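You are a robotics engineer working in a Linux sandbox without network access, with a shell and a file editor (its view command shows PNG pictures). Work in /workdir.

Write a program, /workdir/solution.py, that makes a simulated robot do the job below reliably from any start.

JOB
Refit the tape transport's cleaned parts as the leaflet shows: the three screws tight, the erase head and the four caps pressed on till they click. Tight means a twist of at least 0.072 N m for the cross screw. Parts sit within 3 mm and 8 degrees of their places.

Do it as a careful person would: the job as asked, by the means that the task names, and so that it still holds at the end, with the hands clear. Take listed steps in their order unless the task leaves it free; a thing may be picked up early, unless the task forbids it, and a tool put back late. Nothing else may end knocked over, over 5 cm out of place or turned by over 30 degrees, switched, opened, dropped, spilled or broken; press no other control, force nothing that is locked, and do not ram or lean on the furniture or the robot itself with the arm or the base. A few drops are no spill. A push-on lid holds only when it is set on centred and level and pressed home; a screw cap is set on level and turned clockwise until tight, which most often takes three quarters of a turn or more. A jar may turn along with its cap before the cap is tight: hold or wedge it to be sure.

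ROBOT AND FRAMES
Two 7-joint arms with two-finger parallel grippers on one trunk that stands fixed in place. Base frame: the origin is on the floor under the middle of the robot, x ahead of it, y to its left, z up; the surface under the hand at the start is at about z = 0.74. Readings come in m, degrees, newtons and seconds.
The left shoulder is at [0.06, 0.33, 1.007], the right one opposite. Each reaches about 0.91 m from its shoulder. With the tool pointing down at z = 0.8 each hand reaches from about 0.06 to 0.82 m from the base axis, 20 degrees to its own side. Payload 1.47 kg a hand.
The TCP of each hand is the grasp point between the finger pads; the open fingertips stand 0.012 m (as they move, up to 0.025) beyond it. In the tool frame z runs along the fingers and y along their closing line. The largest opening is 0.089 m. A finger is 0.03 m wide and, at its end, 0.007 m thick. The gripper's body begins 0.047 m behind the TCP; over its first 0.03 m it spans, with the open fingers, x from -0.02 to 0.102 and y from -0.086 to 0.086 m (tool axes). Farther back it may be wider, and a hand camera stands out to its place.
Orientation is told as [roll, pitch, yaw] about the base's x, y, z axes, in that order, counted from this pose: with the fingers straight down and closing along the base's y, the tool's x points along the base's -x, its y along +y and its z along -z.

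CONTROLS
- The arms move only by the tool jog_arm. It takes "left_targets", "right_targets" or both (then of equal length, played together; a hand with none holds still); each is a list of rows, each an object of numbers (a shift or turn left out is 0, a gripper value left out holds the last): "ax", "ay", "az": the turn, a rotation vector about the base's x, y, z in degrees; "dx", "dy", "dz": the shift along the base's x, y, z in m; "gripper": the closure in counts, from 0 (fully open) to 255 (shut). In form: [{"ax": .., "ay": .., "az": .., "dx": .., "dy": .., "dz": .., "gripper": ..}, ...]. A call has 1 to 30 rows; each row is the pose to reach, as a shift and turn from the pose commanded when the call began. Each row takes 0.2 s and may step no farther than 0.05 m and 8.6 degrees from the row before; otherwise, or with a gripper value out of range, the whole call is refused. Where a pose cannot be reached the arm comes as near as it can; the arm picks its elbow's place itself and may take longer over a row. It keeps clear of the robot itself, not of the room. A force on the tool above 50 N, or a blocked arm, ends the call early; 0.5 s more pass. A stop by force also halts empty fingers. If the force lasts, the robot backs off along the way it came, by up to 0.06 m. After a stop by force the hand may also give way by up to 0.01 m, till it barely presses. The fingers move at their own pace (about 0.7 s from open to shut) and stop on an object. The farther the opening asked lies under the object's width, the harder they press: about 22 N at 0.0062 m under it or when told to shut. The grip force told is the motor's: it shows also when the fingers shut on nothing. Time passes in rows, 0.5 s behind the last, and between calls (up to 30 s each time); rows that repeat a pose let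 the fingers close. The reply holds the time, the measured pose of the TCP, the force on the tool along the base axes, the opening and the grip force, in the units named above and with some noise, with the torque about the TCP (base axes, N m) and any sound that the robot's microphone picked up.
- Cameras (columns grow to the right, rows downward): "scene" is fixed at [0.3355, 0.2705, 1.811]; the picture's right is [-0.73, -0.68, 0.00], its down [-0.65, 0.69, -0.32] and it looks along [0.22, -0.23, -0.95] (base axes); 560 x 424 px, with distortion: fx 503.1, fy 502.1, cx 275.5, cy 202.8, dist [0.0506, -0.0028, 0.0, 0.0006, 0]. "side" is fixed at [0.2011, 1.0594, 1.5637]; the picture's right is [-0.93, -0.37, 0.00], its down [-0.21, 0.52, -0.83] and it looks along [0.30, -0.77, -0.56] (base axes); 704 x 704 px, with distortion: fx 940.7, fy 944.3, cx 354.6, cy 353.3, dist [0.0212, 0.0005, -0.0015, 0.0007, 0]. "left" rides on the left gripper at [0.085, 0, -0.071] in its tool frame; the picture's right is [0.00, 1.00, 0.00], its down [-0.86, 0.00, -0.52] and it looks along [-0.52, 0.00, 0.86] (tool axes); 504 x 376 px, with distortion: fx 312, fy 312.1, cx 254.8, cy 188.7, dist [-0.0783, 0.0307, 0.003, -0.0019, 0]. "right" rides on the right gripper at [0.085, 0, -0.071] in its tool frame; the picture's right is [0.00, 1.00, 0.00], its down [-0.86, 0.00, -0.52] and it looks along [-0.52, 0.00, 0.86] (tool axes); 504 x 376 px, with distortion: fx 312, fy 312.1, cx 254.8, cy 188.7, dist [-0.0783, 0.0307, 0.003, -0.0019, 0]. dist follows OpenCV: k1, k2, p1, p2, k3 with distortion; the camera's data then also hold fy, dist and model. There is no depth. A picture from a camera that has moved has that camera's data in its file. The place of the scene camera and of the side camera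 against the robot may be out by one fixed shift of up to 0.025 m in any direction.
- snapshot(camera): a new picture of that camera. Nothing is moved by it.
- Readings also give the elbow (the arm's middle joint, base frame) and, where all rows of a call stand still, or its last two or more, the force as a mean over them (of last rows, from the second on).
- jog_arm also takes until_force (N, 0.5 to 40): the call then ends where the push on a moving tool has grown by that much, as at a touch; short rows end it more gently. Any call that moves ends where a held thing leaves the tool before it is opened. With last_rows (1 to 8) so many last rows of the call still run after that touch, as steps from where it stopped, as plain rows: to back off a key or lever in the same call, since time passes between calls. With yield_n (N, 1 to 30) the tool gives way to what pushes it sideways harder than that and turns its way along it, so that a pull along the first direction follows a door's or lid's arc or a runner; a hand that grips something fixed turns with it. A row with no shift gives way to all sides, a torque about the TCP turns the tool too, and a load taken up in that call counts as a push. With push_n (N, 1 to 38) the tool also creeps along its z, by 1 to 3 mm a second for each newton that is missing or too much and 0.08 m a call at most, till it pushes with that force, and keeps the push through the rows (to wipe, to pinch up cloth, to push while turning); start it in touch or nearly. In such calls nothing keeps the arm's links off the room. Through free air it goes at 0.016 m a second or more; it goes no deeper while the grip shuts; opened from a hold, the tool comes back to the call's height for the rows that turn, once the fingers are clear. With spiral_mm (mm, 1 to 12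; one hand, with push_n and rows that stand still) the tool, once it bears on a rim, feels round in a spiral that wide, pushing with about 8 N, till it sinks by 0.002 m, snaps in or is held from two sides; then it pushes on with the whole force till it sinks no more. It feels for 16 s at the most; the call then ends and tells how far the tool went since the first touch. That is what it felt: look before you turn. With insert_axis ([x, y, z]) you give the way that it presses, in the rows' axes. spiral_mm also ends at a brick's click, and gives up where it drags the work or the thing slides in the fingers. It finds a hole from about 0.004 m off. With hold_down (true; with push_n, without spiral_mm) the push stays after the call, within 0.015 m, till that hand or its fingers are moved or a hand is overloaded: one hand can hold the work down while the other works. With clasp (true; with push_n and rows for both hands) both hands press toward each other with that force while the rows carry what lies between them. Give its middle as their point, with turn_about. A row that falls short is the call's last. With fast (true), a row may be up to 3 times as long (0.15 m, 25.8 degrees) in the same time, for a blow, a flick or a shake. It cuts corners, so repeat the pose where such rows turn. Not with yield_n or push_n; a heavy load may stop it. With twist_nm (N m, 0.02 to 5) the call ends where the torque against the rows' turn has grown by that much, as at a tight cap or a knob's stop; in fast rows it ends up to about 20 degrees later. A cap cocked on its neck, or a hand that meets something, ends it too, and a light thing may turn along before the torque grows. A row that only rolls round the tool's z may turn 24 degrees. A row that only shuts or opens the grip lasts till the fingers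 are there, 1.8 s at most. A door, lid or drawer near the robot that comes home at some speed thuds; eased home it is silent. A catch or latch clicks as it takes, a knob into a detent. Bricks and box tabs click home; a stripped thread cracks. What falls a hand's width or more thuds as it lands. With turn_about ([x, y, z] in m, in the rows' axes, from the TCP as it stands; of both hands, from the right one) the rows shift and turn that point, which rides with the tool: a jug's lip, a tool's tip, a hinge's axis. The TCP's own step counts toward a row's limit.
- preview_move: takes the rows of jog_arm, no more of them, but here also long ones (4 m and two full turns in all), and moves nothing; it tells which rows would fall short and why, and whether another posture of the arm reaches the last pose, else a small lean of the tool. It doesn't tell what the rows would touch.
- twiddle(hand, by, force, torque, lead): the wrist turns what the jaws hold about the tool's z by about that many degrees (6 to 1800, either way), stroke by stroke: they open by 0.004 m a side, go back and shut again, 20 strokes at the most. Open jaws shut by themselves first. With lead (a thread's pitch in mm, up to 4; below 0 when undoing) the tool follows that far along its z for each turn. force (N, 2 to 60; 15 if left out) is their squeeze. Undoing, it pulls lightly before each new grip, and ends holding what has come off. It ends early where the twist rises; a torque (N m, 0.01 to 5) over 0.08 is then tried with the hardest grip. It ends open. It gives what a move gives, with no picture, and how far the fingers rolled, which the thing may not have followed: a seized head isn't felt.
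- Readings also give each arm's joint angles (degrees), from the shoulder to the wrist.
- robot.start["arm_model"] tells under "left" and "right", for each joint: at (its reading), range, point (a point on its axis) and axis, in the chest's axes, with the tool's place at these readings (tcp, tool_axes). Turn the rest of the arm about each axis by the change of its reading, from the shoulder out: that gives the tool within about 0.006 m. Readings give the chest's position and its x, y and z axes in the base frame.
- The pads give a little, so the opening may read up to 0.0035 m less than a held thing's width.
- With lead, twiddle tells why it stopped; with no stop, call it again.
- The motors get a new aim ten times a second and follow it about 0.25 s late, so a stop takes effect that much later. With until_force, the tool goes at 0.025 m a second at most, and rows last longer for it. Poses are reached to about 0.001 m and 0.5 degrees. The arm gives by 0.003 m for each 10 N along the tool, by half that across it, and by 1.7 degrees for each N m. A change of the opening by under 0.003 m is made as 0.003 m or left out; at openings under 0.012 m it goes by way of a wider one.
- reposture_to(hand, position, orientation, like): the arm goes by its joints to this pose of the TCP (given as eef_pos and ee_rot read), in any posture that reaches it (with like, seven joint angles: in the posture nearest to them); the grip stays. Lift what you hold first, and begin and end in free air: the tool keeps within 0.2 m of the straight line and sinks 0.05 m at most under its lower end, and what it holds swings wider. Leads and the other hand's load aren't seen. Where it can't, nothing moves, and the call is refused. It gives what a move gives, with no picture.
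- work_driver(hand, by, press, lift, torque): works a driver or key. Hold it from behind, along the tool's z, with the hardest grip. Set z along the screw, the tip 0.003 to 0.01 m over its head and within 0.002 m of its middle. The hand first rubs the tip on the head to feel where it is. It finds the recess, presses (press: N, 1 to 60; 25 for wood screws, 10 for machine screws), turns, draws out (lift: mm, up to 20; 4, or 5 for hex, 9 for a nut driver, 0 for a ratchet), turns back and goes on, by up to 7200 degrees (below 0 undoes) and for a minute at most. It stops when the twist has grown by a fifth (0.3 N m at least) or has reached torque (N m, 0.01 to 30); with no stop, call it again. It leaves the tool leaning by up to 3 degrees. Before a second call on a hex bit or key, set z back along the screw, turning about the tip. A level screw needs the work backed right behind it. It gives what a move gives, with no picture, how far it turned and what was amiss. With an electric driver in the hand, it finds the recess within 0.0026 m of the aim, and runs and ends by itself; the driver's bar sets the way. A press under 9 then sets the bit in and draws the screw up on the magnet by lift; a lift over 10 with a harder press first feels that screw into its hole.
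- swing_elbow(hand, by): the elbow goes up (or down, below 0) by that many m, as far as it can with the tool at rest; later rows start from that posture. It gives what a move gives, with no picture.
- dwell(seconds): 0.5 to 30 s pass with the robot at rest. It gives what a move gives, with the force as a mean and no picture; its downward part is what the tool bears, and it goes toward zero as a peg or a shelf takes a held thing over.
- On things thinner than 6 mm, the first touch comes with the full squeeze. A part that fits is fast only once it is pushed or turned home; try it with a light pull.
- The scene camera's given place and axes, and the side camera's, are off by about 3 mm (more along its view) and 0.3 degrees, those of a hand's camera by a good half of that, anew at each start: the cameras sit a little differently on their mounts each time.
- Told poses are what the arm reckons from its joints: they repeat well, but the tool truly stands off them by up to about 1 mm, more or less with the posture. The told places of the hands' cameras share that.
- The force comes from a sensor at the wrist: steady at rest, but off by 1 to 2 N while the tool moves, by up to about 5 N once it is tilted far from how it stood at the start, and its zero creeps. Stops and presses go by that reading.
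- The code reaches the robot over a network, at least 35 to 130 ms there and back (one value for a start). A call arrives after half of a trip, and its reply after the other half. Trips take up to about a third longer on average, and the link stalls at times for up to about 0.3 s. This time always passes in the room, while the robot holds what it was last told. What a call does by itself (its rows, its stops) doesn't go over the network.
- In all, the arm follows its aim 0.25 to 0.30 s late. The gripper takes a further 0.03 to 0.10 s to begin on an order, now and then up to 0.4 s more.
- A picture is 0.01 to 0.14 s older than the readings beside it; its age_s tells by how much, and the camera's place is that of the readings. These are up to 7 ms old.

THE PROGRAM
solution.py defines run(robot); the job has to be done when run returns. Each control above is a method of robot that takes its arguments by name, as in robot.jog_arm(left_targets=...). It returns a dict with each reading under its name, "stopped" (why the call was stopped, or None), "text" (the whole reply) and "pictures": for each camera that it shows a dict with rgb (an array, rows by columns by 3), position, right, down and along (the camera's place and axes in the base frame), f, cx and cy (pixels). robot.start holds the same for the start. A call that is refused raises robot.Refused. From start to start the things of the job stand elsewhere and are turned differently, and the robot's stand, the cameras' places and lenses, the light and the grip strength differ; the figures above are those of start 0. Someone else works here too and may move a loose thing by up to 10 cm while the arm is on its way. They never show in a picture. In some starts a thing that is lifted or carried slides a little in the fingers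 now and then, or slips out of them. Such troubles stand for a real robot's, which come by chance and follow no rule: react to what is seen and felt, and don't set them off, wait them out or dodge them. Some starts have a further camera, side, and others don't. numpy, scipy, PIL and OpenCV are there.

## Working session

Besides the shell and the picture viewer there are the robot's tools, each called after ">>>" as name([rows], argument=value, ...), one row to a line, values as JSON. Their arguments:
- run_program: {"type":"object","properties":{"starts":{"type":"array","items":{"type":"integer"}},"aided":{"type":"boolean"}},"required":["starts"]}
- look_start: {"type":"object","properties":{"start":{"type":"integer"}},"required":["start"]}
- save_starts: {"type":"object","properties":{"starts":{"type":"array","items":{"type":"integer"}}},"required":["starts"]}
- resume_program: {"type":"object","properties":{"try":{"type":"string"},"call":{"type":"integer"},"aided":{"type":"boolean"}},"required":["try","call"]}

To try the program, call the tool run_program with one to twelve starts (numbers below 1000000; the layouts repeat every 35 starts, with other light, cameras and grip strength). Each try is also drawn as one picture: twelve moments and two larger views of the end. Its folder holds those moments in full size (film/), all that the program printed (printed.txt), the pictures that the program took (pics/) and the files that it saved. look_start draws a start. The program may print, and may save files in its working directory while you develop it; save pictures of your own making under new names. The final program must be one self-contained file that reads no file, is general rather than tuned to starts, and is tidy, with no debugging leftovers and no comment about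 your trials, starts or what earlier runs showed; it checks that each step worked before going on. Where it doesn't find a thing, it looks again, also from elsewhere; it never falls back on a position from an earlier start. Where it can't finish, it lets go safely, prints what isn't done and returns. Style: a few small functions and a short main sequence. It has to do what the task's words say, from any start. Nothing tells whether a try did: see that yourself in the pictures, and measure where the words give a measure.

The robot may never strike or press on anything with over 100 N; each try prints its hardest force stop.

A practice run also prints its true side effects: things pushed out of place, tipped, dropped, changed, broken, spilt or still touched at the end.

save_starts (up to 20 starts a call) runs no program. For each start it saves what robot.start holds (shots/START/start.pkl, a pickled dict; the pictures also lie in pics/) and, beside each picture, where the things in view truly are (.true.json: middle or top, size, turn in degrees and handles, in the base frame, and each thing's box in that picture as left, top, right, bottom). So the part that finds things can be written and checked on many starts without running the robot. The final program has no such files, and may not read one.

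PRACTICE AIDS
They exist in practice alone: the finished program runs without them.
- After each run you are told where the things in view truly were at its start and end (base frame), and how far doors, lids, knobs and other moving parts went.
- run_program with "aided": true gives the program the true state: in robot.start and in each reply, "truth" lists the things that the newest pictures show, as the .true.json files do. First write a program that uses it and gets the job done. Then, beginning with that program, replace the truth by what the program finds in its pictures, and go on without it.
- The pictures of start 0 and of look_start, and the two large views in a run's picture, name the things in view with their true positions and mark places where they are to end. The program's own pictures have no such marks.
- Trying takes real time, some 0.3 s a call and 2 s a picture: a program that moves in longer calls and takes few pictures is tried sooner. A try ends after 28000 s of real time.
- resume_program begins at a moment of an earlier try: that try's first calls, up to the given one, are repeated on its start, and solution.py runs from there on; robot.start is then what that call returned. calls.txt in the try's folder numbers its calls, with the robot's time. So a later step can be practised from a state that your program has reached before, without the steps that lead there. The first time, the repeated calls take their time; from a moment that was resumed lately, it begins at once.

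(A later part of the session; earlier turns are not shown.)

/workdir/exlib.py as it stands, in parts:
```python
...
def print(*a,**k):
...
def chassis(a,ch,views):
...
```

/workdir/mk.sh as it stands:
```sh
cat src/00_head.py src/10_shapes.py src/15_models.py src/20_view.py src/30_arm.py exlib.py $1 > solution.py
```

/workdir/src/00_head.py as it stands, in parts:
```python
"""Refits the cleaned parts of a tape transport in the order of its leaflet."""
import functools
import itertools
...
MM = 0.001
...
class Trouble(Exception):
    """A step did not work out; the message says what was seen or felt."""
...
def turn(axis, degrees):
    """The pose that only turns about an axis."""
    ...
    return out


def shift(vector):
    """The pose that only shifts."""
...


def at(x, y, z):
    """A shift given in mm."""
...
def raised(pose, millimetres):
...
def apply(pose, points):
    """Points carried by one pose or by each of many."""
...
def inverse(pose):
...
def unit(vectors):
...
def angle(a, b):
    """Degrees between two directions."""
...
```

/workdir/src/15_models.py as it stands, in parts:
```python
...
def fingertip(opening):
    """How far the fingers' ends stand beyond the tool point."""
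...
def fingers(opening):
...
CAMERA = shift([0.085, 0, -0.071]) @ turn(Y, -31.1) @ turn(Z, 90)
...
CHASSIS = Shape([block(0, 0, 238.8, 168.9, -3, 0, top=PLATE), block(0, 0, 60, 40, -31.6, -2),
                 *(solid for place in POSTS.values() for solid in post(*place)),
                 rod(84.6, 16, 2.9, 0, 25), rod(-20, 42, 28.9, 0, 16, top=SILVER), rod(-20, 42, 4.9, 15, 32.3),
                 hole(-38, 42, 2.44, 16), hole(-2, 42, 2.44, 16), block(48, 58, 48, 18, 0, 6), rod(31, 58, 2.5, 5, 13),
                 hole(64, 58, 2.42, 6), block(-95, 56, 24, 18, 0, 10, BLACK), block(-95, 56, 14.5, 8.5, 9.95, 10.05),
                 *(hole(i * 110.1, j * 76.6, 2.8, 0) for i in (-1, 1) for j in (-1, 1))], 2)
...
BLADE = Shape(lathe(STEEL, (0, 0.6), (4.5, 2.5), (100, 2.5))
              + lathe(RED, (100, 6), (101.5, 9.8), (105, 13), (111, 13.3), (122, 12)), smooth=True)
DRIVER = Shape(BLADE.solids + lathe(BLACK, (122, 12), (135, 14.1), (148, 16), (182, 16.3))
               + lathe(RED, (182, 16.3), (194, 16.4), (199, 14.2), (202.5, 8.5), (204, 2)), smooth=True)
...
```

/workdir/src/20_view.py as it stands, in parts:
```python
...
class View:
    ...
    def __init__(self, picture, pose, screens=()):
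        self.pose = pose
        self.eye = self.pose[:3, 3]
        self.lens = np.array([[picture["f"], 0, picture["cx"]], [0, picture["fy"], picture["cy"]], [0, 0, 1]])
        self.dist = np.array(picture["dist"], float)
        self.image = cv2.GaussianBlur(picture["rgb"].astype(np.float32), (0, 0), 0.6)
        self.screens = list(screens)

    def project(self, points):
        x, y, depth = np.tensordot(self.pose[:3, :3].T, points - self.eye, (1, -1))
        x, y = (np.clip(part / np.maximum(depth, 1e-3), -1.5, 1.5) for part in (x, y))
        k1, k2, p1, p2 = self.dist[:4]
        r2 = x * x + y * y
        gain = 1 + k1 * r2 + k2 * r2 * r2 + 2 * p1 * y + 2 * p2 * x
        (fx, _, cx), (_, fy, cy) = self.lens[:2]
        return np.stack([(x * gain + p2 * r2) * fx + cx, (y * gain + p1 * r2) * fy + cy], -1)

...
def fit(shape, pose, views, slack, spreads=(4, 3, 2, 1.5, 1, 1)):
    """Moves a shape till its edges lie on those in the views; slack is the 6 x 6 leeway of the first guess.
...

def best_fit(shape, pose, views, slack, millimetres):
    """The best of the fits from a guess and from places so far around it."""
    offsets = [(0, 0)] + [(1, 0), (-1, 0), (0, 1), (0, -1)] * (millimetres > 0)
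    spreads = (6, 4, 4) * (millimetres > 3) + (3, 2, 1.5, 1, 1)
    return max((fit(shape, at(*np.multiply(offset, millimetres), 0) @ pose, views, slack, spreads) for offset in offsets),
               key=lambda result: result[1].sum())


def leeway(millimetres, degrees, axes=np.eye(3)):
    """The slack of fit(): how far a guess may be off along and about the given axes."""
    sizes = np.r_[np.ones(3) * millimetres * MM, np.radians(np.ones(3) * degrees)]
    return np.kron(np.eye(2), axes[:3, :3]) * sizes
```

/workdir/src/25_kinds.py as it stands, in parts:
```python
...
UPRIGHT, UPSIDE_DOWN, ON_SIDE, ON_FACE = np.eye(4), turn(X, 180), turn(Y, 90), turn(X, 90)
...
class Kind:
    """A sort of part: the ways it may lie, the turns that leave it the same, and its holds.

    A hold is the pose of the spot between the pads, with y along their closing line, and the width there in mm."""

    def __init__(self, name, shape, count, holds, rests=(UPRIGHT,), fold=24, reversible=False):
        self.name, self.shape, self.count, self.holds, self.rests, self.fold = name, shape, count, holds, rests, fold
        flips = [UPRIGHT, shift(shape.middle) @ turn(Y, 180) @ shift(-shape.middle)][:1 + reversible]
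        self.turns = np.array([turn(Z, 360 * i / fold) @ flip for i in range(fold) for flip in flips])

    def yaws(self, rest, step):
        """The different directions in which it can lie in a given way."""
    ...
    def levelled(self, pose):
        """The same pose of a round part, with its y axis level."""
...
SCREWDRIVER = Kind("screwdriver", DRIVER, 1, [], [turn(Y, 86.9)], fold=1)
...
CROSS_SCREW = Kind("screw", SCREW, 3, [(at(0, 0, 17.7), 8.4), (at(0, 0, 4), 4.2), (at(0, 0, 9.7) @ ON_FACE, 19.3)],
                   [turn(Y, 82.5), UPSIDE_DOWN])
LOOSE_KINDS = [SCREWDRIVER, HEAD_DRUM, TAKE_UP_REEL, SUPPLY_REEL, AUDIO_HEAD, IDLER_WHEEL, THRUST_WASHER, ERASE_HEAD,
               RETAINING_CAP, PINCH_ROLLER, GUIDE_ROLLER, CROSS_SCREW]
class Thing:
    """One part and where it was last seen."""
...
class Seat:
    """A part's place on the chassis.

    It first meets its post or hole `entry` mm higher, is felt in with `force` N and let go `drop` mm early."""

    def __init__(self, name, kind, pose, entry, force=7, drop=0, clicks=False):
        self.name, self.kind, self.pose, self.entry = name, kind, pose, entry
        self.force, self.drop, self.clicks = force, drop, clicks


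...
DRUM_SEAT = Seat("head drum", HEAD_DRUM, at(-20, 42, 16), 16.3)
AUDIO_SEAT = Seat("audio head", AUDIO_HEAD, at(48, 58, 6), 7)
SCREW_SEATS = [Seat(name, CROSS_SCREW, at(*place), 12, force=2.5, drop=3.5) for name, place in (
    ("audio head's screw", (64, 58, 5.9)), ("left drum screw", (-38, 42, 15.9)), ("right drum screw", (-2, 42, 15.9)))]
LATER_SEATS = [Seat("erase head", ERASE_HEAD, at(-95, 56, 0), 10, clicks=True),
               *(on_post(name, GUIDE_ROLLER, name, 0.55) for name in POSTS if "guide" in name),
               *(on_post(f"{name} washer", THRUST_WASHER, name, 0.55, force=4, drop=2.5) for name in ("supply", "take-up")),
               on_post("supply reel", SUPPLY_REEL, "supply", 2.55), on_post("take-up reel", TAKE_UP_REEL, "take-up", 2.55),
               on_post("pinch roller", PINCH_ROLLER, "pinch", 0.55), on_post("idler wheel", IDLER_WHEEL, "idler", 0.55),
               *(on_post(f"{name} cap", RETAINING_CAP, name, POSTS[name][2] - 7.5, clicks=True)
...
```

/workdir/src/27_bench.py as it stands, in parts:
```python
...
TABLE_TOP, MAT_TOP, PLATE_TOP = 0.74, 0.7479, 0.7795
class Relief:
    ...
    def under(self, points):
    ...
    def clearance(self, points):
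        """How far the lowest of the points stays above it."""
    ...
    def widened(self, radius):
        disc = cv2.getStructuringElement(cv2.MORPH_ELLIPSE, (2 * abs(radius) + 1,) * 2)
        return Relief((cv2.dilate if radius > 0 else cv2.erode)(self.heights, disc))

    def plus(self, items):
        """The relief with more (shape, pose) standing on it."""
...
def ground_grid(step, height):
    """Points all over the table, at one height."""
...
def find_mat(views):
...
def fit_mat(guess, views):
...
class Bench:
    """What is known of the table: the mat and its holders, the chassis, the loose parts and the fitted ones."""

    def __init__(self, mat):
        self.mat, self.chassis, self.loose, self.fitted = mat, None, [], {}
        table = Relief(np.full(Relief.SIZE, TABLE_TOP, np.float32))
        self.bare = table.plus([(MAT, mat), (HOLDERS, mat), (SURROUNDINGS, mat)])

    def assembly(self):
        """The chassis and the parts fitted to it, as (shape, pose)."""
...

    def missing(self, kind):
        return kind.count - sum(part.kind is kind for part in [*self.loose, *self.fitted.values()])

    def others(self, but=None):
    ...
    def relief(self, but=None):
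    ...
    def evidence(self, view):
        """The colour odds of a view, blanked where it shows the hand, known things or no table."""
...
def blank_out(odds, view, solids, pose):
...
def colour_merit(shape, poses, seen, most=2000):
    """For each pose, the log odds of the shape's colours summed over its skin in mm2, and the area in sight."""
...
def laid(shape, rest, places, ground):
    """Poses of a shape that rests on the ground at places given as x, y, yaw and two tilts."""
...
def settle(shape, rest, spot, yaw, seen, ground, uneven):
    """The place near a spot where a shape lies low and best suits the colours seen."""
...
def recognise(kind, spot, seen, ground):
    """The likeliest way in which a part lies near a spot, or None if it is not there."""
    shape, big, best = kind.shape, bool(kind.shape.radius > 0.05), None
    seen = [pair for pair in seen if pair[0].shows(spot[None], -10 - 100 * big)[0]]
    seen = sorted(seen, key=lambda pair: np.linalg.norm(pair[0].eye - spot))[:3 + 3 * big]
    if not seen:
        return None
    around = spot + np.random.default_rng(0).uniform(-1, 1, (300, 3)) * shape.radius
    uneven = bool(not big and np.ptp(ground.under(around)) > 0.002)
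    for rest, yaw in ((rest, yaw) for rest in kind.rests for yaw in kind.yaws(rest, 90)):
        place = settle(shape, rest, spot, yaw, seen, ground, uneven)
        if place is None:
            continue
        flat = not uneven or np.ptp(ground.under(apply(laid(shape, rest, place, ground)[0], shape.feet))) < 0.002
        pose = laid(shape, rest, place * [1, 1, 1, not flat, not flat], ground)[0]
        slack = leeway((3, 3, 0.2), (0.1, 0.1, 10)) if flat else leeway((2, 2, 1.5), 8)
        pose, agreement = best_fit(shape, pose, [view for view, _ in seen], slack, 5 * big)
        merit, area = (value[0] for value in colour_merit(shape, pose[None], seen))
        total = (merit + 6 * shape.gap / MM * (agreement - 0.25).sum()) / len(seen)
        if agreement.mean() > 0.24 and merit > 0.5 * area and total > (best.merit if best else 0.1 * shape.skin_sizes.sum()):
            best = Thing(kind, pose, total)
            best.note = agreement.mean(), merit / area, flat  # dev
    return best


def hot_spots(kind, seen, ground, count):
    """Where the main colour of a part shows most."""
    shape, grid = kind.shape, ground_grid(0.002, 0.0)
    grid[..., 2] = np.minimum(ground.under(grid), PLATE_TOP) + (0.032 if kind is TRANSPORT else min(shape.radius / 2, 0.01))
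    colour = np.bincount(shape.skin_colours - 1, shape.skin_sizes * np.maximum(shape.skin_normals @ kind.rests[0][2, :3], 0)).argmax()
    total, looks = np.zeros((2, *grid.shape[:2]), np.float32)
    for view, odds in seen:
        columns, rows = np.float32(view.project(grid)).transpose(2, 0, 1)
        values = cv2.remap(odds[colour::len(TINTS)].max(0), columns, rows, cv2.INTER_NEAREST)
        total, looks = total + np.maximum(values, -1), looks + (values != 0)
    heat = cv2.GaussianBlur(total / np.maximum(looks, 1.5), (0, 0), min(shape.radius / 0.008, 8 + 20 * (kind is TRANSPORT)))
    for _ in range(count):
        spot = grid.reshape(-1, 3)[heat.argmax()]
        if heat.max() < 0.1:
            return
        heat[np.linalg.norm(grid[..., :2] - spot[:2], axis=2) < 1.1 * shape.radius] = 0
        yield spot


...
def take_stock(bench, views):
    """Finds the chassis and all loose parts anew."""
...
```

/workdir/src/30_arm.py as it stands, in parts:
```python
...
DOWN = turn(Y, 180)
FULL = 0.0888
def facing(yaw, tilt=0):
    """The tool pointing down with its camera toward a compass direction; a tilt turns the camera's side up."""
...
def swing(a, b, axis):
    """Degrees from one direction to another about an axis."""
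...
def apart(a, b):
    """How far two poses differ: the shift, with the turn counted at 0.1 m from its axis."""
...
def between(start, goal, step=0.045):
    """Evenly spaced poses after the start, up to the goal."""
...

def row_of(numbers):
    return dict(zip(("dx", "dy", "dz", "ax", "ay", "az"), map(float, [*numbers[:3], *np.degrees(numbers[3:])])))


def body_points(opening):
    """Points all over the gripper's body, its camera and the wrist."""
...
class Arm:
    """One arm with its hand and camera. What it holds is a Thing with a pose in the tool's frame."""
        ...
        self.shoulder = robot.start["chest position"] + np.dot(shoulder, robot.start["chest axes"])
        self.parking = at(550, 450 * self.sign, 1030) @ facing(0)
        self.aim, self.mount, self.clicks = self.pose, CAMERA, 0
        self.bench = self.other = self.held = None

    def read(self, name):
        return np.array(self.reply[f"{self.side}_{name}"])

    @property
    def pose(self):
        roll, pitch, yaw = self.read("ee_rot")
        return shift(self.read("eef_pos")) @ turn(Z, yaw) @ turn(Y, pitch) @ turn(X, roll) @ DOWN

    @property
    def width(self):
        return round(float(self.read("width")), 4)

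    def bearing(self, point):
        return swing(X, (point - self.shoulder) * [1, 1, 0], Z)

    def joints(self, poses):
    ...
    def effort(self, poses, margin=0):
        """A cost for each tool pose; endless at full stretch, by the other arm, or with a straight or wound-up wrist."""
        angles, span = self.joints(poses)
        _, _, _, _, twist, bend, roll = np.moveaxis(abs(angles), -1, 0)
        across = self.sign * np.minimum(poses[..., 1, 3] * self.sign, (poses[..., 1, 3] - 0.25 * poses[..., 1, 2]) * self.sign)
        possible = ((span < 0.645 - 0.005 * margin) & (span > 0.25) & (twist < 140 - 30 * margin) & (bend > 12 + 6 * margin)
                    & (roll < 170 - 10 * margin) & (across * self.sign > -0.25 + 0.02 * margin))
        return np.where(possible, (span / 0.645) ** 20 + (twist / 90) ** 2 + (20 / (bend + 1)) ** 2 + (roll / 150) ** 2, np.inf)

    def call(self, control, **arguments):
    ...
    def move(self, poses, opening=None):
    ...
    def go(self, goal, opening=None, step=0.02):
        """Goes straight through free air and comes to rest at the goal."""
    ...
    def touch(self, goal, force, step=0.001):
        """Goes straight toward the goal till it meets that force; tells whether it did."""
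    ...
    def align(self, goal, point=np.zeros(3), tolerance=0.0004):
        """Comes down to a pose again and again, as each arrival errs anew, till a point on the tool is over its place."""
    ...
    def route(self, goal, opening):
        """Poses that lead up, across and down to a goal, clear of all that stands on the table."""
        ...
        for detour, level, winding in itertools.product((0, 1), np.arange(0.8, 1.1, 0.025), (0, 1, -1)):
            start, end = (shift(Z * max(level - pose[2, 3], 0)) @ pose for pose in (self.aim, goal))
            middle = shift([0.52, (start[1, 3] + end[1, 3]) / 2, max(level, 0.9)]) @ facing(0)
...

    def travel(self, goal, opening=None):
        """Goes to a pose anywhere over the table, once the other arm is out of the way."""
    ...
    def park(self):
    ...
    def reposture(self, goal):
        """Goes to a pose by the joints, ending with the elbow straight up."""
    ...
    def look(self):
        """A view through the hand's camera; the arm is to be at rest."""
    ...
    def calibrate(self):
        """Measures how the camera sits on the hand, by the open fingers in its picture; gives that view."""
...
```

```bash
cd /workdir; python - <<'E'
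s=open('src/30_arm.py').read()
a=s.index('        across = self.sign * np.minimum'); b=s.index('        return np.where(possible')
s=s[:a]+'''        side = np.minimum(self.sign * poses[..., 1, 3], self.sign * (poses[..., 1, 3] - 0.25 * poses[..., 1, 2]))
        possible = ((span < 0.645 - 0.005 * margin) & (span > 0.25) & (twist < 140 - 30 * margin) & (bend > 12 + 6 * margin)
                    & (roll < 170 - 10 * margin) & (side > 0.02 * margin - 0.25))
'''+s[b:]
s=s.replace("start, end = (shift(Z * max(level - pose[2, 3], 0)) @ pose for pose in (self.aim, goal))","start, end = at_least(self.aim, level), at_least(goal, level)")
s=s.replace('''def row_of(''','''def at_least(poses, height):
    """Poses lifted to a height, where they lie lower."""
    poses = poses.copy()
    poses[..., 2, 3] = np.maximum(poses[..., 2, 3], height)
    return poses


def row_of(''')
open('src/30_arm.py','w').write(s)
s=open('src/20_view.py').read()
s=s.replace("        self.eye = self.pose[:3, 3]\n","").replace('''    def project(self''','''    @property
    def eye(self):
        return self.pose[:3, 3]

    def project(self''')
a=s.index('def best_fit'); b=s.index('def leeway')
s=s[:a]+'''def best_fit(shape, guesses, views, slack, spreads=(3, 2, 1.5, 1, 1)):
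    """The best of the fits from several guesses; the first is kept unless another is clearly better."""
    results = [fit(shape, guess, views, slack, spreads) for guess in guesses]
    return max(results, key=lambda result: result[1].sum() * (1.1 if result is results[0] else 1))


def around(pose, millimetres, axes=(X, Y)):
    """A pose, and the same shifted both ways along each axis."""
    return [pose] + [shift(sign * millimetres * MM * axis) @ pose for axis in axes for sign in (1, -1)]


'''+s[b:]
open('src/20_view.py','w').write(s)

s=open('src/25_kinds.py').read()
s=s.replace("rests=(UPRIGHT,), fold=24, reversible=False):\n        self.name, self.shape, self.count, self.holds, self.rests, self.fold = name, shape, count, holds, rests, fold","rests=(UPRIGHT,), leans=(), fold=24, reversible=False):\n        self.name, self.shape, self.count, self.holds = name, shape, count, holds\n        self.rests, self.leans, self.fold = list(rests), list(leans), fold")
s=s.replace("[turn(Y, 82.5), UPSIDE_DOWN])","[turn(Y, 82.5)], [turn(Y, 130)])")
s=s.replace("the ways it may lie, the turns","the ways it may lie or lean, the turns")
s=s.replace("force=7, drop=0, clicks=False):\n        self.name, self.kind, self.pose, self.entry = name, kind, pose, entry\n        self.force, self.drop, self.clicks = force, drop, clicks","force=7, drop=0, clicks=False, base=None):\n        self.name, self.kind, self.pose, self.entry = name, kind, pose, entry\n        self.force, self.drop, self.clicks, self.base = force, drop, clicks, base")
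a=s.index('SCREW_SEATS'); b=s.index('LATER_SEATS')
s=s[:a]+'''SCREW_SEATS = [Seat(name, CROSS_SCREW, at(*place), 12, force=2.5, drop=3.5, base=base) for name, place, base in (
    ("audio head's screw", (64, 58, 5.9), AUDIO_SEAT), ("left drum screw", (-38, 42, 15.9), DRUM_SEAT),
    ("right drum screw", (-2, 42, 15.9), DRUM_SEAT))]
'''+s[b:]
s=s.replace("and let go `drop` mm early.","and let go `drop` mm early;\n    `base` is the seat of the part through which it goes.")
open('src/25_kinds.py','w').write(s)

s=open('src/27_bench.py').read()
s=s.replace("disc = cv2.getStructuringElement(cv2.MORPH_ELLIPSE, (2 * abs(radius) + 1,) * 2)","disc = cv2.getStructuringElement(cv2.MORPH_ELLIPSE if abs(radius) < 10 else cv2.MORPH_RECT, (2 * abs(radius) + 1,) * 2)")
s=s.replace('''    def __init__(self, mat):
        self.mat, self.chassis, self.loose, self.fitted = mat, None, [], {}
''','''    def __init__(self, mat, arms=()):
        self.mat, self.arms, self.chassis, self.loose, self.fitted = mat, arms, None, [], {}
        self.hints, self.chance = {}, np.random.default_rng(0)
''')
s=s.replace('''    def missing(self''','''    def home(self, seat):
        """Where a part belongs."""
        if seat.base:
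            return self.chassis @ self.fitted[seat.base].pose @ inverse(seat.base.pose) @ seat.pose
        return self.chassis @ seat.pose

    def missing(self''')
a=s.index('    around = spot'); b=s.index('def hot_spots')
s=s[:a]+'''    nearby = spot + np.random.default_rng(0).uniform(-1, 1, (300, 3)) * shape.radius
    uneven = bool(not big and np.ptp(ground.under(nearby)) > 0.002)
    for rest, yaw in ((rest, yaw) for rest in kind.rests + kind.leans * uneven for yaw in kind.yaws(rest, 90)):
        place = settle(shape, rest, spot, yaw, seen, ground, uneven)
        for tilted in range(0 if place is None else 1 + uneven):
            pose = laid(shape, rest, place * [1, 1, 1, tilted, tilted], ground)[0]
            slack = leeway((2, 2, 1.5), 8) if tilted else leeway((3, 3, 0.2), (0.1, 0.1, 10))
            pose, agreement = best_fit(shape, around(pose, 5) if big else [pose], [view for view, _ in seen], slack,
                                       (6, 4, 4) * big + (3, 2, 1.5, 1, 1))
            merit, area = (value[0] for value in colour_merit(shape, pose[None], seen))
            total = (merit + 6 * shape.gap / MM * (agreement - 0.25).sum()) / len(seen) * (0.93 if tilted else 1)
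            if agreement.mean() > 0.24 and merit > 0.5 * area and total > (best.merit if best else 0.1 * shape.skin_sizes.sum()):
                best = Thing(kind, kind.levelled(pose), total)
                best.note = agreement.mean(), merit / area, not tilted  # dev
    return best


'''+s[b:]
s+='''    bench.hints = {kind: list(hot_spots(kind, seen, ground, 3 + bench.missing(kind))) for kind in LOOSE_KINDS if bench.missing(kind)}
'''
open('src/27_bench.py','w').write(s)
E
cat > src/40_plan.py <<'E'


# ---------------------------------------------------------------- choosing how to hold and carry

OPEN_BY, RELEASE_BY = 0.009, 0.005


class Room:
    """Tells how well a hand fits in among the things on the table."""

    def __init__(self, bench, but=None):
        self.arms, self.relief = bench.arms, bench.relief(but)
        self.snug, self.ample, self.wide = (self.relief.widened(radius) for radius in (1, 3, 9))

    def crowding(self, tools, openings):
        """A cost for how near the hand comes to things; endless where it would touch them."""
        jaws = np.vstack([fingers(opening).edge_points for opening in openings])
        jaws = apply(np.float32(tools), np.float32(jaws[jaws[:, 2] > jaws[:, 2].max() - 0.03][::3]))
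        cost = np.where(self.snug.clearance(jaws) < -0.0005, np.inf, np.clip(0.5 - self.ample.clearance(jaws) / 0.002, 0, 2))
        left = np.isfinite(cost)
        body = apply(np.float32(tools[left]), np.float32(body_points(max(openings))))
        cost[left] += np.where(self.wide.clearance(body) < 0.003, np.inf, 0)
        return cost

    def strain(self, tools, *openings):
        """For each arm, a cost for each tool pose with the fingers at these openings; endless where it cannot be taken."""
        size, tools = tools.shape[:-2], tools.reshape(-1, 4, 4)
        tilt, skew = angle(tools[:, :3, 2], -Z), abs(angle(tools[:, :3, 1], Z) - 90)
        cost, left = np.full((2, len(tools)), np.inf), (tilt < 68) & (skew < 25)
        for row, arm in zip(cost, self.arms):
            row[left] = (arm.effort(tools[left], 1) + arm.effort(at_least(tools[left], 0.865), 1)) / 2
        left = np.flatnonzero(np.isfinite(cost).any(0))
        for batch in np.array_split(left, 1 + len(left) // 500):
            cost[:, batch] += (tilt[batch] / 45) ** 2 + (skew[batch] / 10) ** 2 + self.crowding(tools[batch], openings)
        return cost.reshape(2, *size)

    def holding(self, kind, pose, spare):
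        """The cost of holding a part at a pose and opening the fingers by so much: by arm, turn and grip."""
        grips, widths, _ = kind.grips
        tools = (pose @ kind.turns)[:, None] @ inverse(grips)
        cost = np.empty((2, *tools.shape[:2]))
        for width in np.unique(widths):
            cost[..., widths == width] = self.strain(tools[:, widths == width], width, width + spare)
        return cost

    def resting_places(self, kind, near):
        """Poses in which a part can be laid down on free ground: near a point, and where both arms reach."""
        grid = ground_grid(0.01, 0.0).reshape(-1, 3)
        level = self.relief.widened(40).under(grid) - self.relief.widened(-25).under(grid) < 0.001
        grid = grid[level & (self.relief.under(grid) < MAT_TOP + MM) & (grid[:, 0] > 0.4) & (grid[:, 0] < 0.72)]
        anchors = near[:2], (0.5, 0), (0.55, 0.2), (0.55, -0.2)
        spots = np.unique([grid[np.linalg.norm(grid[:, :2] - anchor, axis=1).argmin(), :2] for anchor in anchors], axis=0)
        return [laid(kind.shape, rest, np.array([[*spot, yaw, 0, 0]]), self.relief)[0]
                for spot in spots for rest in kind.rests for yaw in kind.yaws(rest, 60)]


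def cheapest(cost, what):
    if not np.isfinite(cost.min()):
        raise Trouble(f"no hand can get at the {what}")
    return np.unravel_index(cost.argmin(), cost.shape)


def plan(bench, part, seat, whim):
    """The next move of a part toward its seat, by way of resting places if one grip won't do.

    Gives the arm, the tool's pose, the part as held, its width, the resting place or None, and its turn there."""
    kind, room = part.kind, Room(bench, part)
    grips, widths, own = kind.grips
    own = own + whim * bench.chance.random(len(own))
    start = room.holding(kind, part.pose, OPEN_BY)
    places, ends = [None], [room.holding(kind, raised(bench.home(seat), seat.drop), RELEASE_BY)]
    if (start.min(1) + ends[0].min(1) + own).min() > 10:
        places += room.resting_places(kind, part.middle)
        ends += [room.holding(kind, place, OPEN_BY) for place in places[1:]]
    least = np.array([end.min(1) for end in ends])
    legs = np.array([(one + least + own).min((1, 2)) + 3 for one in least])
    to_go = np.where(np.arange(len(places)), np.inf, 0)
    for _ in range(2):
        to_go = np.minimum(to_go, (legs + to_go).min(1))
    stop, side, grip = cheapest(start.min(1) + least + own + to_go[:, None, None], kind.name)
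    tool = part.pose @ kind.turns[start[side, :, grip].argmin()] @ inverse(grips[grip])
    return bench.arms[side], tool, Thing(kind, grips[grip]), widths[grip], places[stop], kind.turns[ends[stop][side, :, grip].argmin()]


def nose_down(point, opening):
    """Tool poses, upright and tilted, that have the fingers' lowest point at a given one."""
    return np.array([shift(point) @ at(0, 0, 3.9) @ facing(yaw, tilt) @ at(12 * np.sign(tilt), 0, 3.9 - fingertip(opening) / MM)
                     for tilt in (0, 15, 30, 45) for yaw in range(0, 360, 15)])


def change_of_hands(bench):
    """A cost for bringing in an arm that is parked."""
    return np.array([[float(apart(arm.aim, arm.parking) < 0.02)] for arm in bench.arms])
E
cat > src/50_skills.py <<'E'


# ---------------------------------------------------------------- looking around

def set_up(robot):
    """Brings both arms to an easy posture, measures their cameras and finds the mat."""
    arms, views = (Arm(robot, "left"), Arm(robot, "right")), []
    for arm in arms:
        arm.go(at(450, 330 * arm.sign, 1030) @ DOWN, FULL, step=0.045)
        arm.reposture(at(580, 330 * arm.sign, 1030) @ facing(0))
        arm.go(arm.aim)
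        views.append(arm.calibrate())
        arm.go(arm.parking, step=0.045)
    bench = Bench(find_mat(views), arms)
    for arm, other in zip(arms, arms[::-1]):
        arm.bench, arm.other = bench, other
    return bench


def survey(bench):
    """Looks the whole table over, from slightly other places each time, and notes what lies where."""
    views, stray = [], bench.chance.uniform(-15, 15, 2)
    for arm in sorted(bench.arms, key=lambda arm: apart(arm.aim, arm.parking) < 0.02):
        for x, z, tilt, stations in ((-45, 182, 0, (400, 240, 80)), (80, 165, 22, (80, 240, 400))):
            for y in stations:
                pose = bench.mat @ at(x + stray[0], y * arm.sign + stray[1], z) @ facing(0, tilt)
                while not np.isfinite(arm.effort(pose, 1)):
                    pose = shift((arm.parking - pose)[:3, 3] * [0.05, 0.05, 0]) @ pose
                arm.travel(pose, FULL)
                views.append(arm.look())
    bench.mat = fit_mat(bench.mat, views)
    take_stock(bench, views)


def close_look(bench, spot):
    """Two views of a spot from close by."""
    choices = np.array(list(itertools.product((0.145, 0.17, 0.2, 0.24), (20, 0, 38, 55), range(0, 360, 20))))
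    middles = np.array([shift(spot) @ facing(yaw, tilt) @ shift(-CAMERA[:3, 3] - distance * CAMERA[:3, 2])
                        for distance, tilt, yaw in choices])
    pairs, room = middles[:, None] @ np.array([at(0, -40, 0), at(0, 40, 0)]), Room(bench)
    rays = spot + unit(apply(pairs, CAMERA[:3, 3]) - spot)[:, :, None] * np.linspace(0.02, 0.07, 12)[:, None]
    cost = (room.strain(raised(pairs, -12), FULL).max(2) + change_of_hands(bench) + 3 * (room.relief.clearance(rays) < 0).sum(1)
            + choices[:, 0] / 0.02 + abs(choices[:, 1] - 20) / 15 + bench.chance.random(len(choices)) / 2
            + [angle(middles[:, :3, 0], arm.aim[:3, 0]) / 90 for arm in bench.arms])
    side, best = cheapest(cost, "place to be looked at")
    arm, views = bench.arms[side], []
    for pose in sorted(pairs[best], key=lambda pose: apart(pose, arm.aim)):
        arm.travel(pose, FULL)
        views.append(arm.look())
    return views


def inspect(bench, kind, spot):
    """Looks closely for a part at a spot; what is seen replaces what was noted there."""
    seen = [(view, bench.evidence(view)) for view in close_look(bench, spot)]
    bench.loose = [thing for thing in bench.loose if thing.kind is not kind or np.linalg.norm(thing.middle - spot) > 0.006]
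    for (view, odds), (shape, pose) in itertools.product(seen, bench.others()):
        blank_out(odds, view, shape.solids, pose)
    part = recognise(kind, spot, seen, bench.relief().widened(-1))
    bench.loose += [part] if part else []
    return part


def locate(bench, kind):
    """A loose part of a kind, seen from close by just now."""
    for _ in range(3):
        for spot in bench.chance.permutation([thing.middle for thing in bench.loose if thing.kind is kind]):
            if part := inspect(bench, kind, spot):
                return part
        while bench.hints.get(kind):
            if part := inspect(bench, kind, bench.hints[kind].pop(0)):
                return part
        survey(bench)
    raise Trouble(f"no {kind.name} is to be seen")


def sight_chassis(bench, views, screens=(), base=None):
    """Corrects the place of the chassis, and of one part on it, by views in which more things stand in the way."""
    for view in views:
        view.screens += list(screens)
    plain = [copy.copy(view) for view in views]
    for view in plain:
        view.screens = view.screens + bench.assembly()[1:]
    pose, agreement = best_fit(CHASSIS, around(bench.chassis, 2), plain, leeway((2, 2, 0.3), (0.05, 0.05, 1)), (4, 3, 2, 1.5, 1, 0.8))
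    if agreement.mean() < 0.25:
        raise Trouble("the chassis is not where it was")
    bench.chassis = pose
    if base:
        part = bench.fitted[base]
        part.pose = inverse(pose) @ fit(part.shape, pose @ part.pose, views, leeway((0.4, 0.4, 0.02), (0.02, 0.02, 2)), (2, 1.5, 1, 0.8))[0]


def sight_load(arm, view, upward=1.0):
    """How the held part sits in the hand, as a view shows it; its height is known to so many mm."""
    guess, axes = arm.pose @ arm.held.pose, arm.pose[:3, :3].T
    pivot = shift(apply(arm.pose, fingertip(arm.width) * Z * 0.8))
    guesses = around(guess, 3, axes[::2]) + [pivot @ turn(axes[1], pitch) @ inverse(pivot) @ guess for pitch in (-12, 12)]
    slack = leeway((1, 1, upward), 0) + leeway(0, (0.5, 3, 1), arm.pose)
    pose, agreement = best_fit(arm.held.shape, guesses, [view], slack, (3, 2, 1.5, 1, 1, 0.8))
    if agreement.mean() < 0.2:
        raise Trouble(f"the {arm.held.kind.name} does not sit in the fingers as it was taken")
    return inverse(arm.pose) @ pose


# ---------------------------------------------------------------- handling

def take(arm, held, width):
    """Shuts the fingers on a part of known width."""
    arm.grip(0)
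    if not -0.0036 < arm.width - width < 0.0022:
        arm.grip(max(width, arm.width) + OPEN_BY)
        raise Trouble(f"the fingers did not find the {held.kind.name}")
    arm.held = held


def let_go(arm):
    arm.held = None
    arm.grip(max(arm.width + RELEASE_BY, 0.013))


def lift(arm, millimetres):
    arm.move(between(arm.aim, raised(arm.aim, millimetres), 0.012))


def pick(arm, part, tool, held, width):
    arm.travel(raised(tool, 36), width + OPEN_BY)
    if not arm.touch(raised(tool, 4), 5, 0.004):
        arm.touch(raised(tool, -0.7), 3)
    error = (inverse(arm.pose) @ tool)[:3, 3]
    if np.linalg.norm(error) > 0.0025:
        raise Trouble(f"the fingers met something beside the {part.kind.name}")
    take(arm, Thing(part.kind, shift(error * [1, 0, 1]) @ held.pose), width)
    arm.bench.loose.remove(part)
    lift(arm, 36)


def lay_down(arm, pose):
    """Sets the held part down at a pose."""
    tool, kind = pose @ inverse(arm.held.pose), arm.held.kind
    arm.travel(raised(tool, 14))
    arm.touch(raised(tool, -3), 4, 0.002)
    let_go(arm)
    arm.bench.loose.append(Thing(kind, kind.levelled(pose)))
    lift(arm, 30)


def insert(arm, seat, symmetry):
    """Puts the held part over its post or into its hole; where it lands on the rim, looks and tries again."""
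    bench, upward = arm.bench, 1.0
    arm.travel(raised(bench.home(seat) @ symmetry @ inverse(arm.held.pose), seat.entry + 9))
    for attempt in range(9):
        view = arm.look()
        grip = sight_load(arm, view, upward)
        sight_chassis(bench, [view], [(arm.held.shape, arm.pose @ grip)], seat.base)
        tool = bench.home(seat) @ symmetry @ inverse(grip)
        if apart(grip, arm.held.pose) > 0.005:
            arm.held.pose = grip
            arm.travel(raised(tool, seat.entry + 9))
            continue
        tool = at(*bench.chance.normal(size=2) * 0.15 * attempt, 0) @ tool
        arm.align(raised(tool, seat.entry + 2.5), grip[:3, 3])
        force = seat.force * (1 + 0.5 * attempt * seat.clicks)
        if not arm.touch(raised(tool, seat.entry - 5), force) or seat.clicks:
            arm.touch(raised(tool, seat.drop - 2 - 5 * seat.clicks), max(force, 5) + 6 * seat.clicks, 0.002)
        short = (arm.pose - tool)[2, 3] / MM
        if short < seat.entry - 3.5:
            let_go(arm)
            return lift(arm, 24)
        arm.held.pose, upward = inverse(arm.pose) @ raised(arm.pose @ grip, seat.entry - short), 0.3
        arm.go(raised(tool, seat.entry + 6))
    raise Trouble(f"the {seat.name} does not go in")


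def press(bench, seat):
    """Presses on a part with the shut fingers."""
    tools = nose_down(apply(bench.home(seat), seat.kind.shape.corners[:, 2].max() * Z), 0)
    turning = [angle(tools[:, :3, 0], arm.aim[:3, 0]) / 90 for arm in bench.arms]
    side, best = cheapest(Room(bench).strain(raised(tools, 2), 0) + change_of_hands(bench) + turning, seat.name)
    arm, tool = bench.arms[side], tools[best]
    arm.travel(raised(tool, seat.entry + 8), 0)
    arm.touch(tool, 5, 0.002)
    arm.touch(raised(tool, -14), 32)
    lift(arm, 24)


def sight_seat(bench, seat):
    """Where a part that was put on its seat is now, and how far it stands too high and aside, in mm."""
    shape = seat.kind.shape
    views = close_look(bench, apply(bench.home(seat), shape.middle))
    sight_chassis(bench, views, base=seat.base)
    home, play = bench.home(seat), 3 if seat.base else 0.3
    for view in views:
        view.screens += [(part.shape, bench.chassis @ part.pose) for other, part in bench.fitted.items() if other is not seat]
    guesses = [raised(home, height) for height in np.arange(0, seat.entry, 3)]
    pose, agreement = best_fit(shape, guesses, views, leeway((0.6, 0.6, 2), (play, play, 3)), (3, 2, 1.5, 1, 1, 0.8))
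    if agreement.mean() < 0.25:
        raise Trouble(f"the {seat.name} is not on its seat")
    marks = shape.middle + np.outer([-0.017, 0.017] if seat.kind.fold < 3 else [0], X)
    errors = (apply(pose, marks) - apply(home, marks)) / MM
    return pose, errors[:, 2].mean(), np.hypot(*errors[:, :2].T).max()


def recover(bench):
    """After a trouble: backs off, lays down what is held, and looks at everything anew."""
    for arm in bench.arms:
        if arm.held and arm.width < 0.002:
            arm.held = None
        if arm.aim[2, 3] < 0.87:
            arm.go(at_least(arm.aim, 0.87), step=0.012)
        if arm.held:
            room, kind = Room(bench), arm.held.kind
            poses = np.array(room.resting_places(kind, arm.aim[:3, 3]))[:, None] @ kind.turns
            cost = room.strain(raised(poses @ inverse(arm.held.pose), 2), arm.width + RELEASE_BY)[bench.arms.index(arm)]
            lay_down(arm, poses[cheapest(cost, "table")])
    survey(bench)


def bring(bench, part, seat, whim):
    """Carries a part to its seat, changing grips on the way if need be."""
    for _ in range(4):
        arm, tool, held, width, stop, symmetry = plan(bench, part, seat, whim)
        pick(arm, part, tool, held, width)
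        if stop is None:
            return insert(arm, seat, symmetry)
        lay_down(arm, stop @ symmetry)
        part = inspect(bench, seat.kind, bench.loose[-1].middle) or locate(bench, seat.kind)
    raise Trouble(f"the {seat.kind.name} cannot be turned the right way up")


def refit(bench, seat):
    """Fits one part, and checks that it sits right."""
    part, last = None, None
    for attempt in range(7):
        try:
            clicks = sum(arm.clicks for arm in bench.arms)
            bring(bench, part or locate(bench, seat.kind), seat, attempt / 2)
            bench.fitted[seat] = Thing(seat.kind, seat.pose)
            for _ in range(2 * seat.clicks):
                if sum(arm.clicks for arm in bench.arms) == clicks:
                    press(bench, seat)
            pose, height, aside = sight_seat(bench, seat)
            if abs(height) < 1.5 and aside < (0.8 + 0.2 * attempt if seat.kind.fold < 3 else 2):
                bench.fitted[seat].pose = inverse(bench.chassis) @ raised(pose, -height)
                return
            del bench.fitted[seat]
            part, last = Thing(seat.kind, seat.kind.levelled(pose)), f"the {seat.name} sits askew"
            bench.loose.append(part)
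        except Trouble as trouble:
            bench.fitted.pop(seat, None)
            part, last = None, trouble
            recover(bench)
    raise Trouble(last)
E
cat > src/60_driver.py <<'E'


# ---------------------------------------------------------------- the screwdriver

RAILS = at(-90.7, -380.3, 6.6) @ turn(Z, 90.25) @ turn(Y, 86.9)
DRIVING_REACH, TIGHT = 0.685, 0.12


def across_handle(station):
    """The driver in a hand that holds it from the side, so many mm from its tip."""
    return at(station, 0, 15) @ turn(Y, -90)


def end_meeting(sign):
    """A handover between a hand that holds the driver from the side and one behind it: tool poses and holds by arm."""
    beside, behind = at(480, 30 * sign, 970) @ turn(X, -30 * sign) @ facing(90 * sign), at(0, 0, 178) @ DOWN @ turn(Z, 90 * sign)
    return {sign: (beside, across_handle(125)), -sign: (beside @ across_handle(125) @ inverse(behind), behind)}


def side_meeting():
    """A handover between two hands that face each other across the handle."""
    right = at(450, 0, 970) @ turn(X, 90) @ facing(0)
    return {-1: (right, across_handle(170)), 1: (right @ at(45, 0, 30) @ turn(X, 180), across_handle(125))}


def meetings_for(worker):
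    """The handovers that take the driver from the right hand, which lifts it, into a hold from behind."""
    return [end_meeting(-1)] if worker.sign > 0 else [side_meeting(), end_meeting(1)]


def sight_driver(arm, view):
    """Corrects how the driver sits in the hand, by its blade."""
    guess = arm.pose @ arm.held.pose
    pose, agreement = best_fit(BLADE, around(guess, 4, [guess[:3, 2]]), [view],
                               leeway((1.5, 1, 1.5), (0.6, 0.6, 0.6), arm.pose), (5, 4, 3, 2, 1.5, 1, 1))
    if agreement.mean() < 0.2:
        raise Trouble("the screwdriver does not sit in the fingers as it was taken")
    return inverse(arm.pose) @ pose


def hand_over(bench, meeting):
    giver = next(arm for arm in bench.arms if arm.held)
    taker, (station, hold), (target, new_hold) = giver.other, meeting[giver.sign], meeting[-giver.sign]
    giver.travel(station @ hold @ inverse(giver.held.pose))
    target = giver.pose @ sight_driver(giver, giver.look()) @ inverse(station @ hold) @ target
    taker.travel(target @ at(0, 0, -70), 0.05)
    try:
        if taker.touch(target, 5, 0.005):
            raise Trouble("the hand met the screwdriver too early")
        take(taker, Thing(SCREWDRIVER, new_hold), 0.0315)
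        giver.held = None
        giver.grip(0.05)
    finally:
        free = giver if taker.held else taker
        free.go(free.aim @ at(0, 0, -70))
        free.park()


def stow_driver(bench, passed):
    """Passes the driver back the way it came and lays it between its rails."""
    while passed:
        hand_over(bench, passed[-1])
        passed.pop()
    arm, home = bench.arms[1], bench.mat @ RAILS
    arm.travel(raised(home @ inverse(arm.held.pose), 60))
    arm.held.pose = sight_driver(arm, arm.look())
    lay_down(arm, home)


def over_screw(arm, head, tip, roll):
    """The tool's pose with the driver's tip on a screw's head, leaning no more than the arm's reach asks."""
    outward = unit((head - arm.shoulder) * [1, 1, 0])
    for lean in range(9):
        tool = shift(head) @ turn(np.cross(outward, Z), lean) @ facing(arm.bearing(head)) @ turn(Z, roll) @ shift(-tip)
        if np.isfinite(arm.effort(raised(tool, 16), 1)):
            return tool
    raise Trouble("a screw is out of reach")


def roll(arm, degrees, step, **options):
    """Rolls the tool about its own axis; gives how far it got, and whether the twist stopped it."""
    before, axis, count = arm.pose, arm.aim[:3, 2], int(np.ceil(abs(degrees) / step))
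    rows = [row_of(np.r_[0, 0, 0, axis * np.radians(degrees) * (i + 1) / count]) for i in range(count)]
    stopped = arm.call("jog_arm", **{f"{arm.side}_targets": rows}, **options)
    arm.aim = arm.pose if stopped or options else arm.aim @ turn(Z, degrees)
    return (swing(before[:3, 0], arm.pose[:3, 0], axis) + 20) % 360 - 20, bool(stopped)


def stroke(arm, head, tip, start, degrees, step, push):
    """Sets the driver into a screw, turns it clockwise and comes back; gives what roll() gives, and the tip's height."""
    tool = over_screw(arm, head, tip, start)
    arm.align(tool @ at(0, 0, -2.5), tip, 0.0008)
    arm.touch(tool @ at(0, 0, 9), 4)
    turned, stopped = roll(arm, degrees, step, push_n=push, twist_nm=TIGHT)
    depth = (head - apply(arm.pose, tip))[2]
    arm.move([arm.aim @ at(0, 0, -8)])
    roll(arm, -turned, 24)
    return turned, stopped, depth


def tighten(arm, seat):
    """Drives a screw that stands in its hole till the twist shows that it is tight."""
    bench, start, total = arm.bench, -140, 0
    arm.travel(raised(over_screw(arm, apply(bench.home(seat), 0.0193 * Z), arm.held.pose[:3, 3], start), 16))
    view = arm.look()
    grip = sight_driver(arm, view)
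    sight_chassis(bench, [view], [(DRIVER, arm.pose @ grip)])
    head, tip = apply(bench.chassis @ seat.pose, 0.0193 * Z), grip[:3, 3]
    for _ in range(14):
        turned, stopped, depth = stroke(arm, head - Z * min(total / 360, 4) * 0.0007, tip, start, *((270, 24, 7) if total < 1000 else (180, 6, 11)))
        total += turned
        if stopped and total > 900:
            return lift(arm, 12)
    raise Trouble(f"the {seat.name} does not get tight")


def tighten_screws(bench, worker):
    """Fetches the driver, tightens the three screws and puts it back."""
    loose, last = list(SCREW_SEATS), None
    for _ in range(3):
        passed, meetings, right = [], meetings_for(worker), bench.arms[1]
        try:
            driver, hold = locate(bench, SCREWDRIVER), meetings[0][-1][1]
            pick(right, driver, driver.pose @ inverse(hold), Thing(SCREWDRIVER, hold), 0.0315)
            for meeting in meetings if loose else []:
                hand_over(bench, meeting)
                passed.append(meeting)
            while loose:
                tighten(worker, loose[0])
                loose.pop(0)
            return stow_driver(bench, passed)
        except Trouble as trouble:
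            last = trouble
            if any(arm.held and arm.width > 0.02 for arm in bench.arms):
                stow_driver(bench, passed)
            recover(bench)
    raise Trouble(last)


# ---------------------------------------------------------------- moving the chassis

def choose_worker(bench):
    """The arm that is to drive the screws, and the shift of the chassis that brings them into its reach."""
    holes = apply(bench.chassis, [seat.pose[:3, 3] for seat in SCREW_SEATS])
    shifts = np.array([[x, y, 0] for x in range(-150, 1, 5) for y in range(-150, 151, 5)]) * MM
    outline = apply(bench.chassis, CHASSIS.edge_points[CHASSIS.edge_points[:, 2] < -0.002][::3])
    swept = outline + shifts[:, None, None] * np.linspace(0, 1, 12)[:, None, None]
    fixed, loose = (((ground.widened(3).under(swept) > MAT_TOP + MM).any(1).mean(1)) for ground in (bench.bare, bench.bare.plus(bench.others())))
    length = np.linalg.norm(shifts, axis=1)
    spans = np.array([np.linalg.norm((holes + shifts[:, None] - arm.shoulder)[..., :2], axis=2).max(1) for arm in bench.arms])
    cost = (length > 0) * (1 + length / 0.03 + 300 * fixed + 40 * loose) + np.maximum(spans - DRIVING_REACH + 0.012, 0) ** 2 / 0.015 ** 2
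    side, best = cheapest(cost + [[0], [0.3]], "screws")
    return bench.arms[side], shifts[best]


def drag(bench, way):
    """Slides the chassis over the mat by its drum."""
    for attempt in range(3):
        goal, spot = bench.chassis[:3, 3] + way, apply(bench.chassis, at(-20, 42, 2.5)[:3, 3])
        sight_chassis(bench, close_look(bench, spot))
        tools = nose_down(apply(bench.chassis, at(-20, 42, 2.5)[:3, 3]), 0.0575)
        cost = Room(bench).strain(tools, 0.07) + [arm.effort(at_least(shift(way) @ tools, 0.865), 1) for arm in bench.arms]
        side, best = cheapest(cost + abs(tools[:, :3, 0] @ unit(way)), "chassis")
        arm, tool = bench.arms[side], tools[best]
        arm.travel(raised(tool, 40), 0.07)
        arm.touch(tool, 5, 0.004)
        take(arm, None, 0.0575)
        arm.touch(shift(way) @ tool, 38, 0.004)
        bench.chassis = shift((arm.pose - tool)[:3, 3] * [1, 1, 0]) @ bench.chassis
        arm.grip(0.07)
        lift(arm, 40)
        survey(bench)
        way = (goal - bench.chassis[:3, 3]) * [1, 1, 0]
        if np.linalg.norm(way) < 0.008:
            return
    raise Trouble("the chassis does not slide")
E
cat > src/70_main.py <<'E'


# ---------------------------------------------------------------- the job

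def run(robot):
    bench, tight = None, False
    seats = [DRUM_SEAT, AUDIO_SEAT, *SCREW_SEATS]
    try:
        bench = set_up(robot)
        survey(bench)
        origin = bench.chassis[:3, 3]
        worker, way = choose_worker(bench)
        if way.any():
            drag(bench, way)
        for seat in seats:
            refit(bench, seat)
        tighten_screws(bench, worker)
        tight = True
        for seat in LATER_SEATS:
            refit(bench, seat)
        if np.linalg.norm(origin - bench.chassis[:3, 3]) > 0.03:
            drag(bench, (origin - bench.chassis[:3, 3]) * [1, 1, 0])
    except (Trouble, robot.Refused) as trouble:
        undone = [seat.name for seat in seats + LATER_SEATS if not bench or seat not in bench.fitted]
        print(f"Stopped: {trouble}. Not done: {', '.join(undone + ['tightening the screws'] * (not tight))}.")
    for arm in bench.arms if bench else ():
        arm.park()
E
sed -i 's/^import functools/import copy\nimport functools/' src/00_head.py
sed -i 's/def take(arm, held, width):/def take(arm, held, width, name):/; s/the fingers did not find the {held.kind.name}/the fingers did not find the {name}/; s/@ held.pose), width)$/@ held.pose), width, part.kind.name)/' src/50_skills.py
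sed -i 's/new_hold), 0.0315)/new_hold), 0.0315, "screwdriver")/; s/take(arm, None, 0.0575)/take(arm, None, 0.0575, "drum")/' src/60_driver.py
```

```text
(no output)
```

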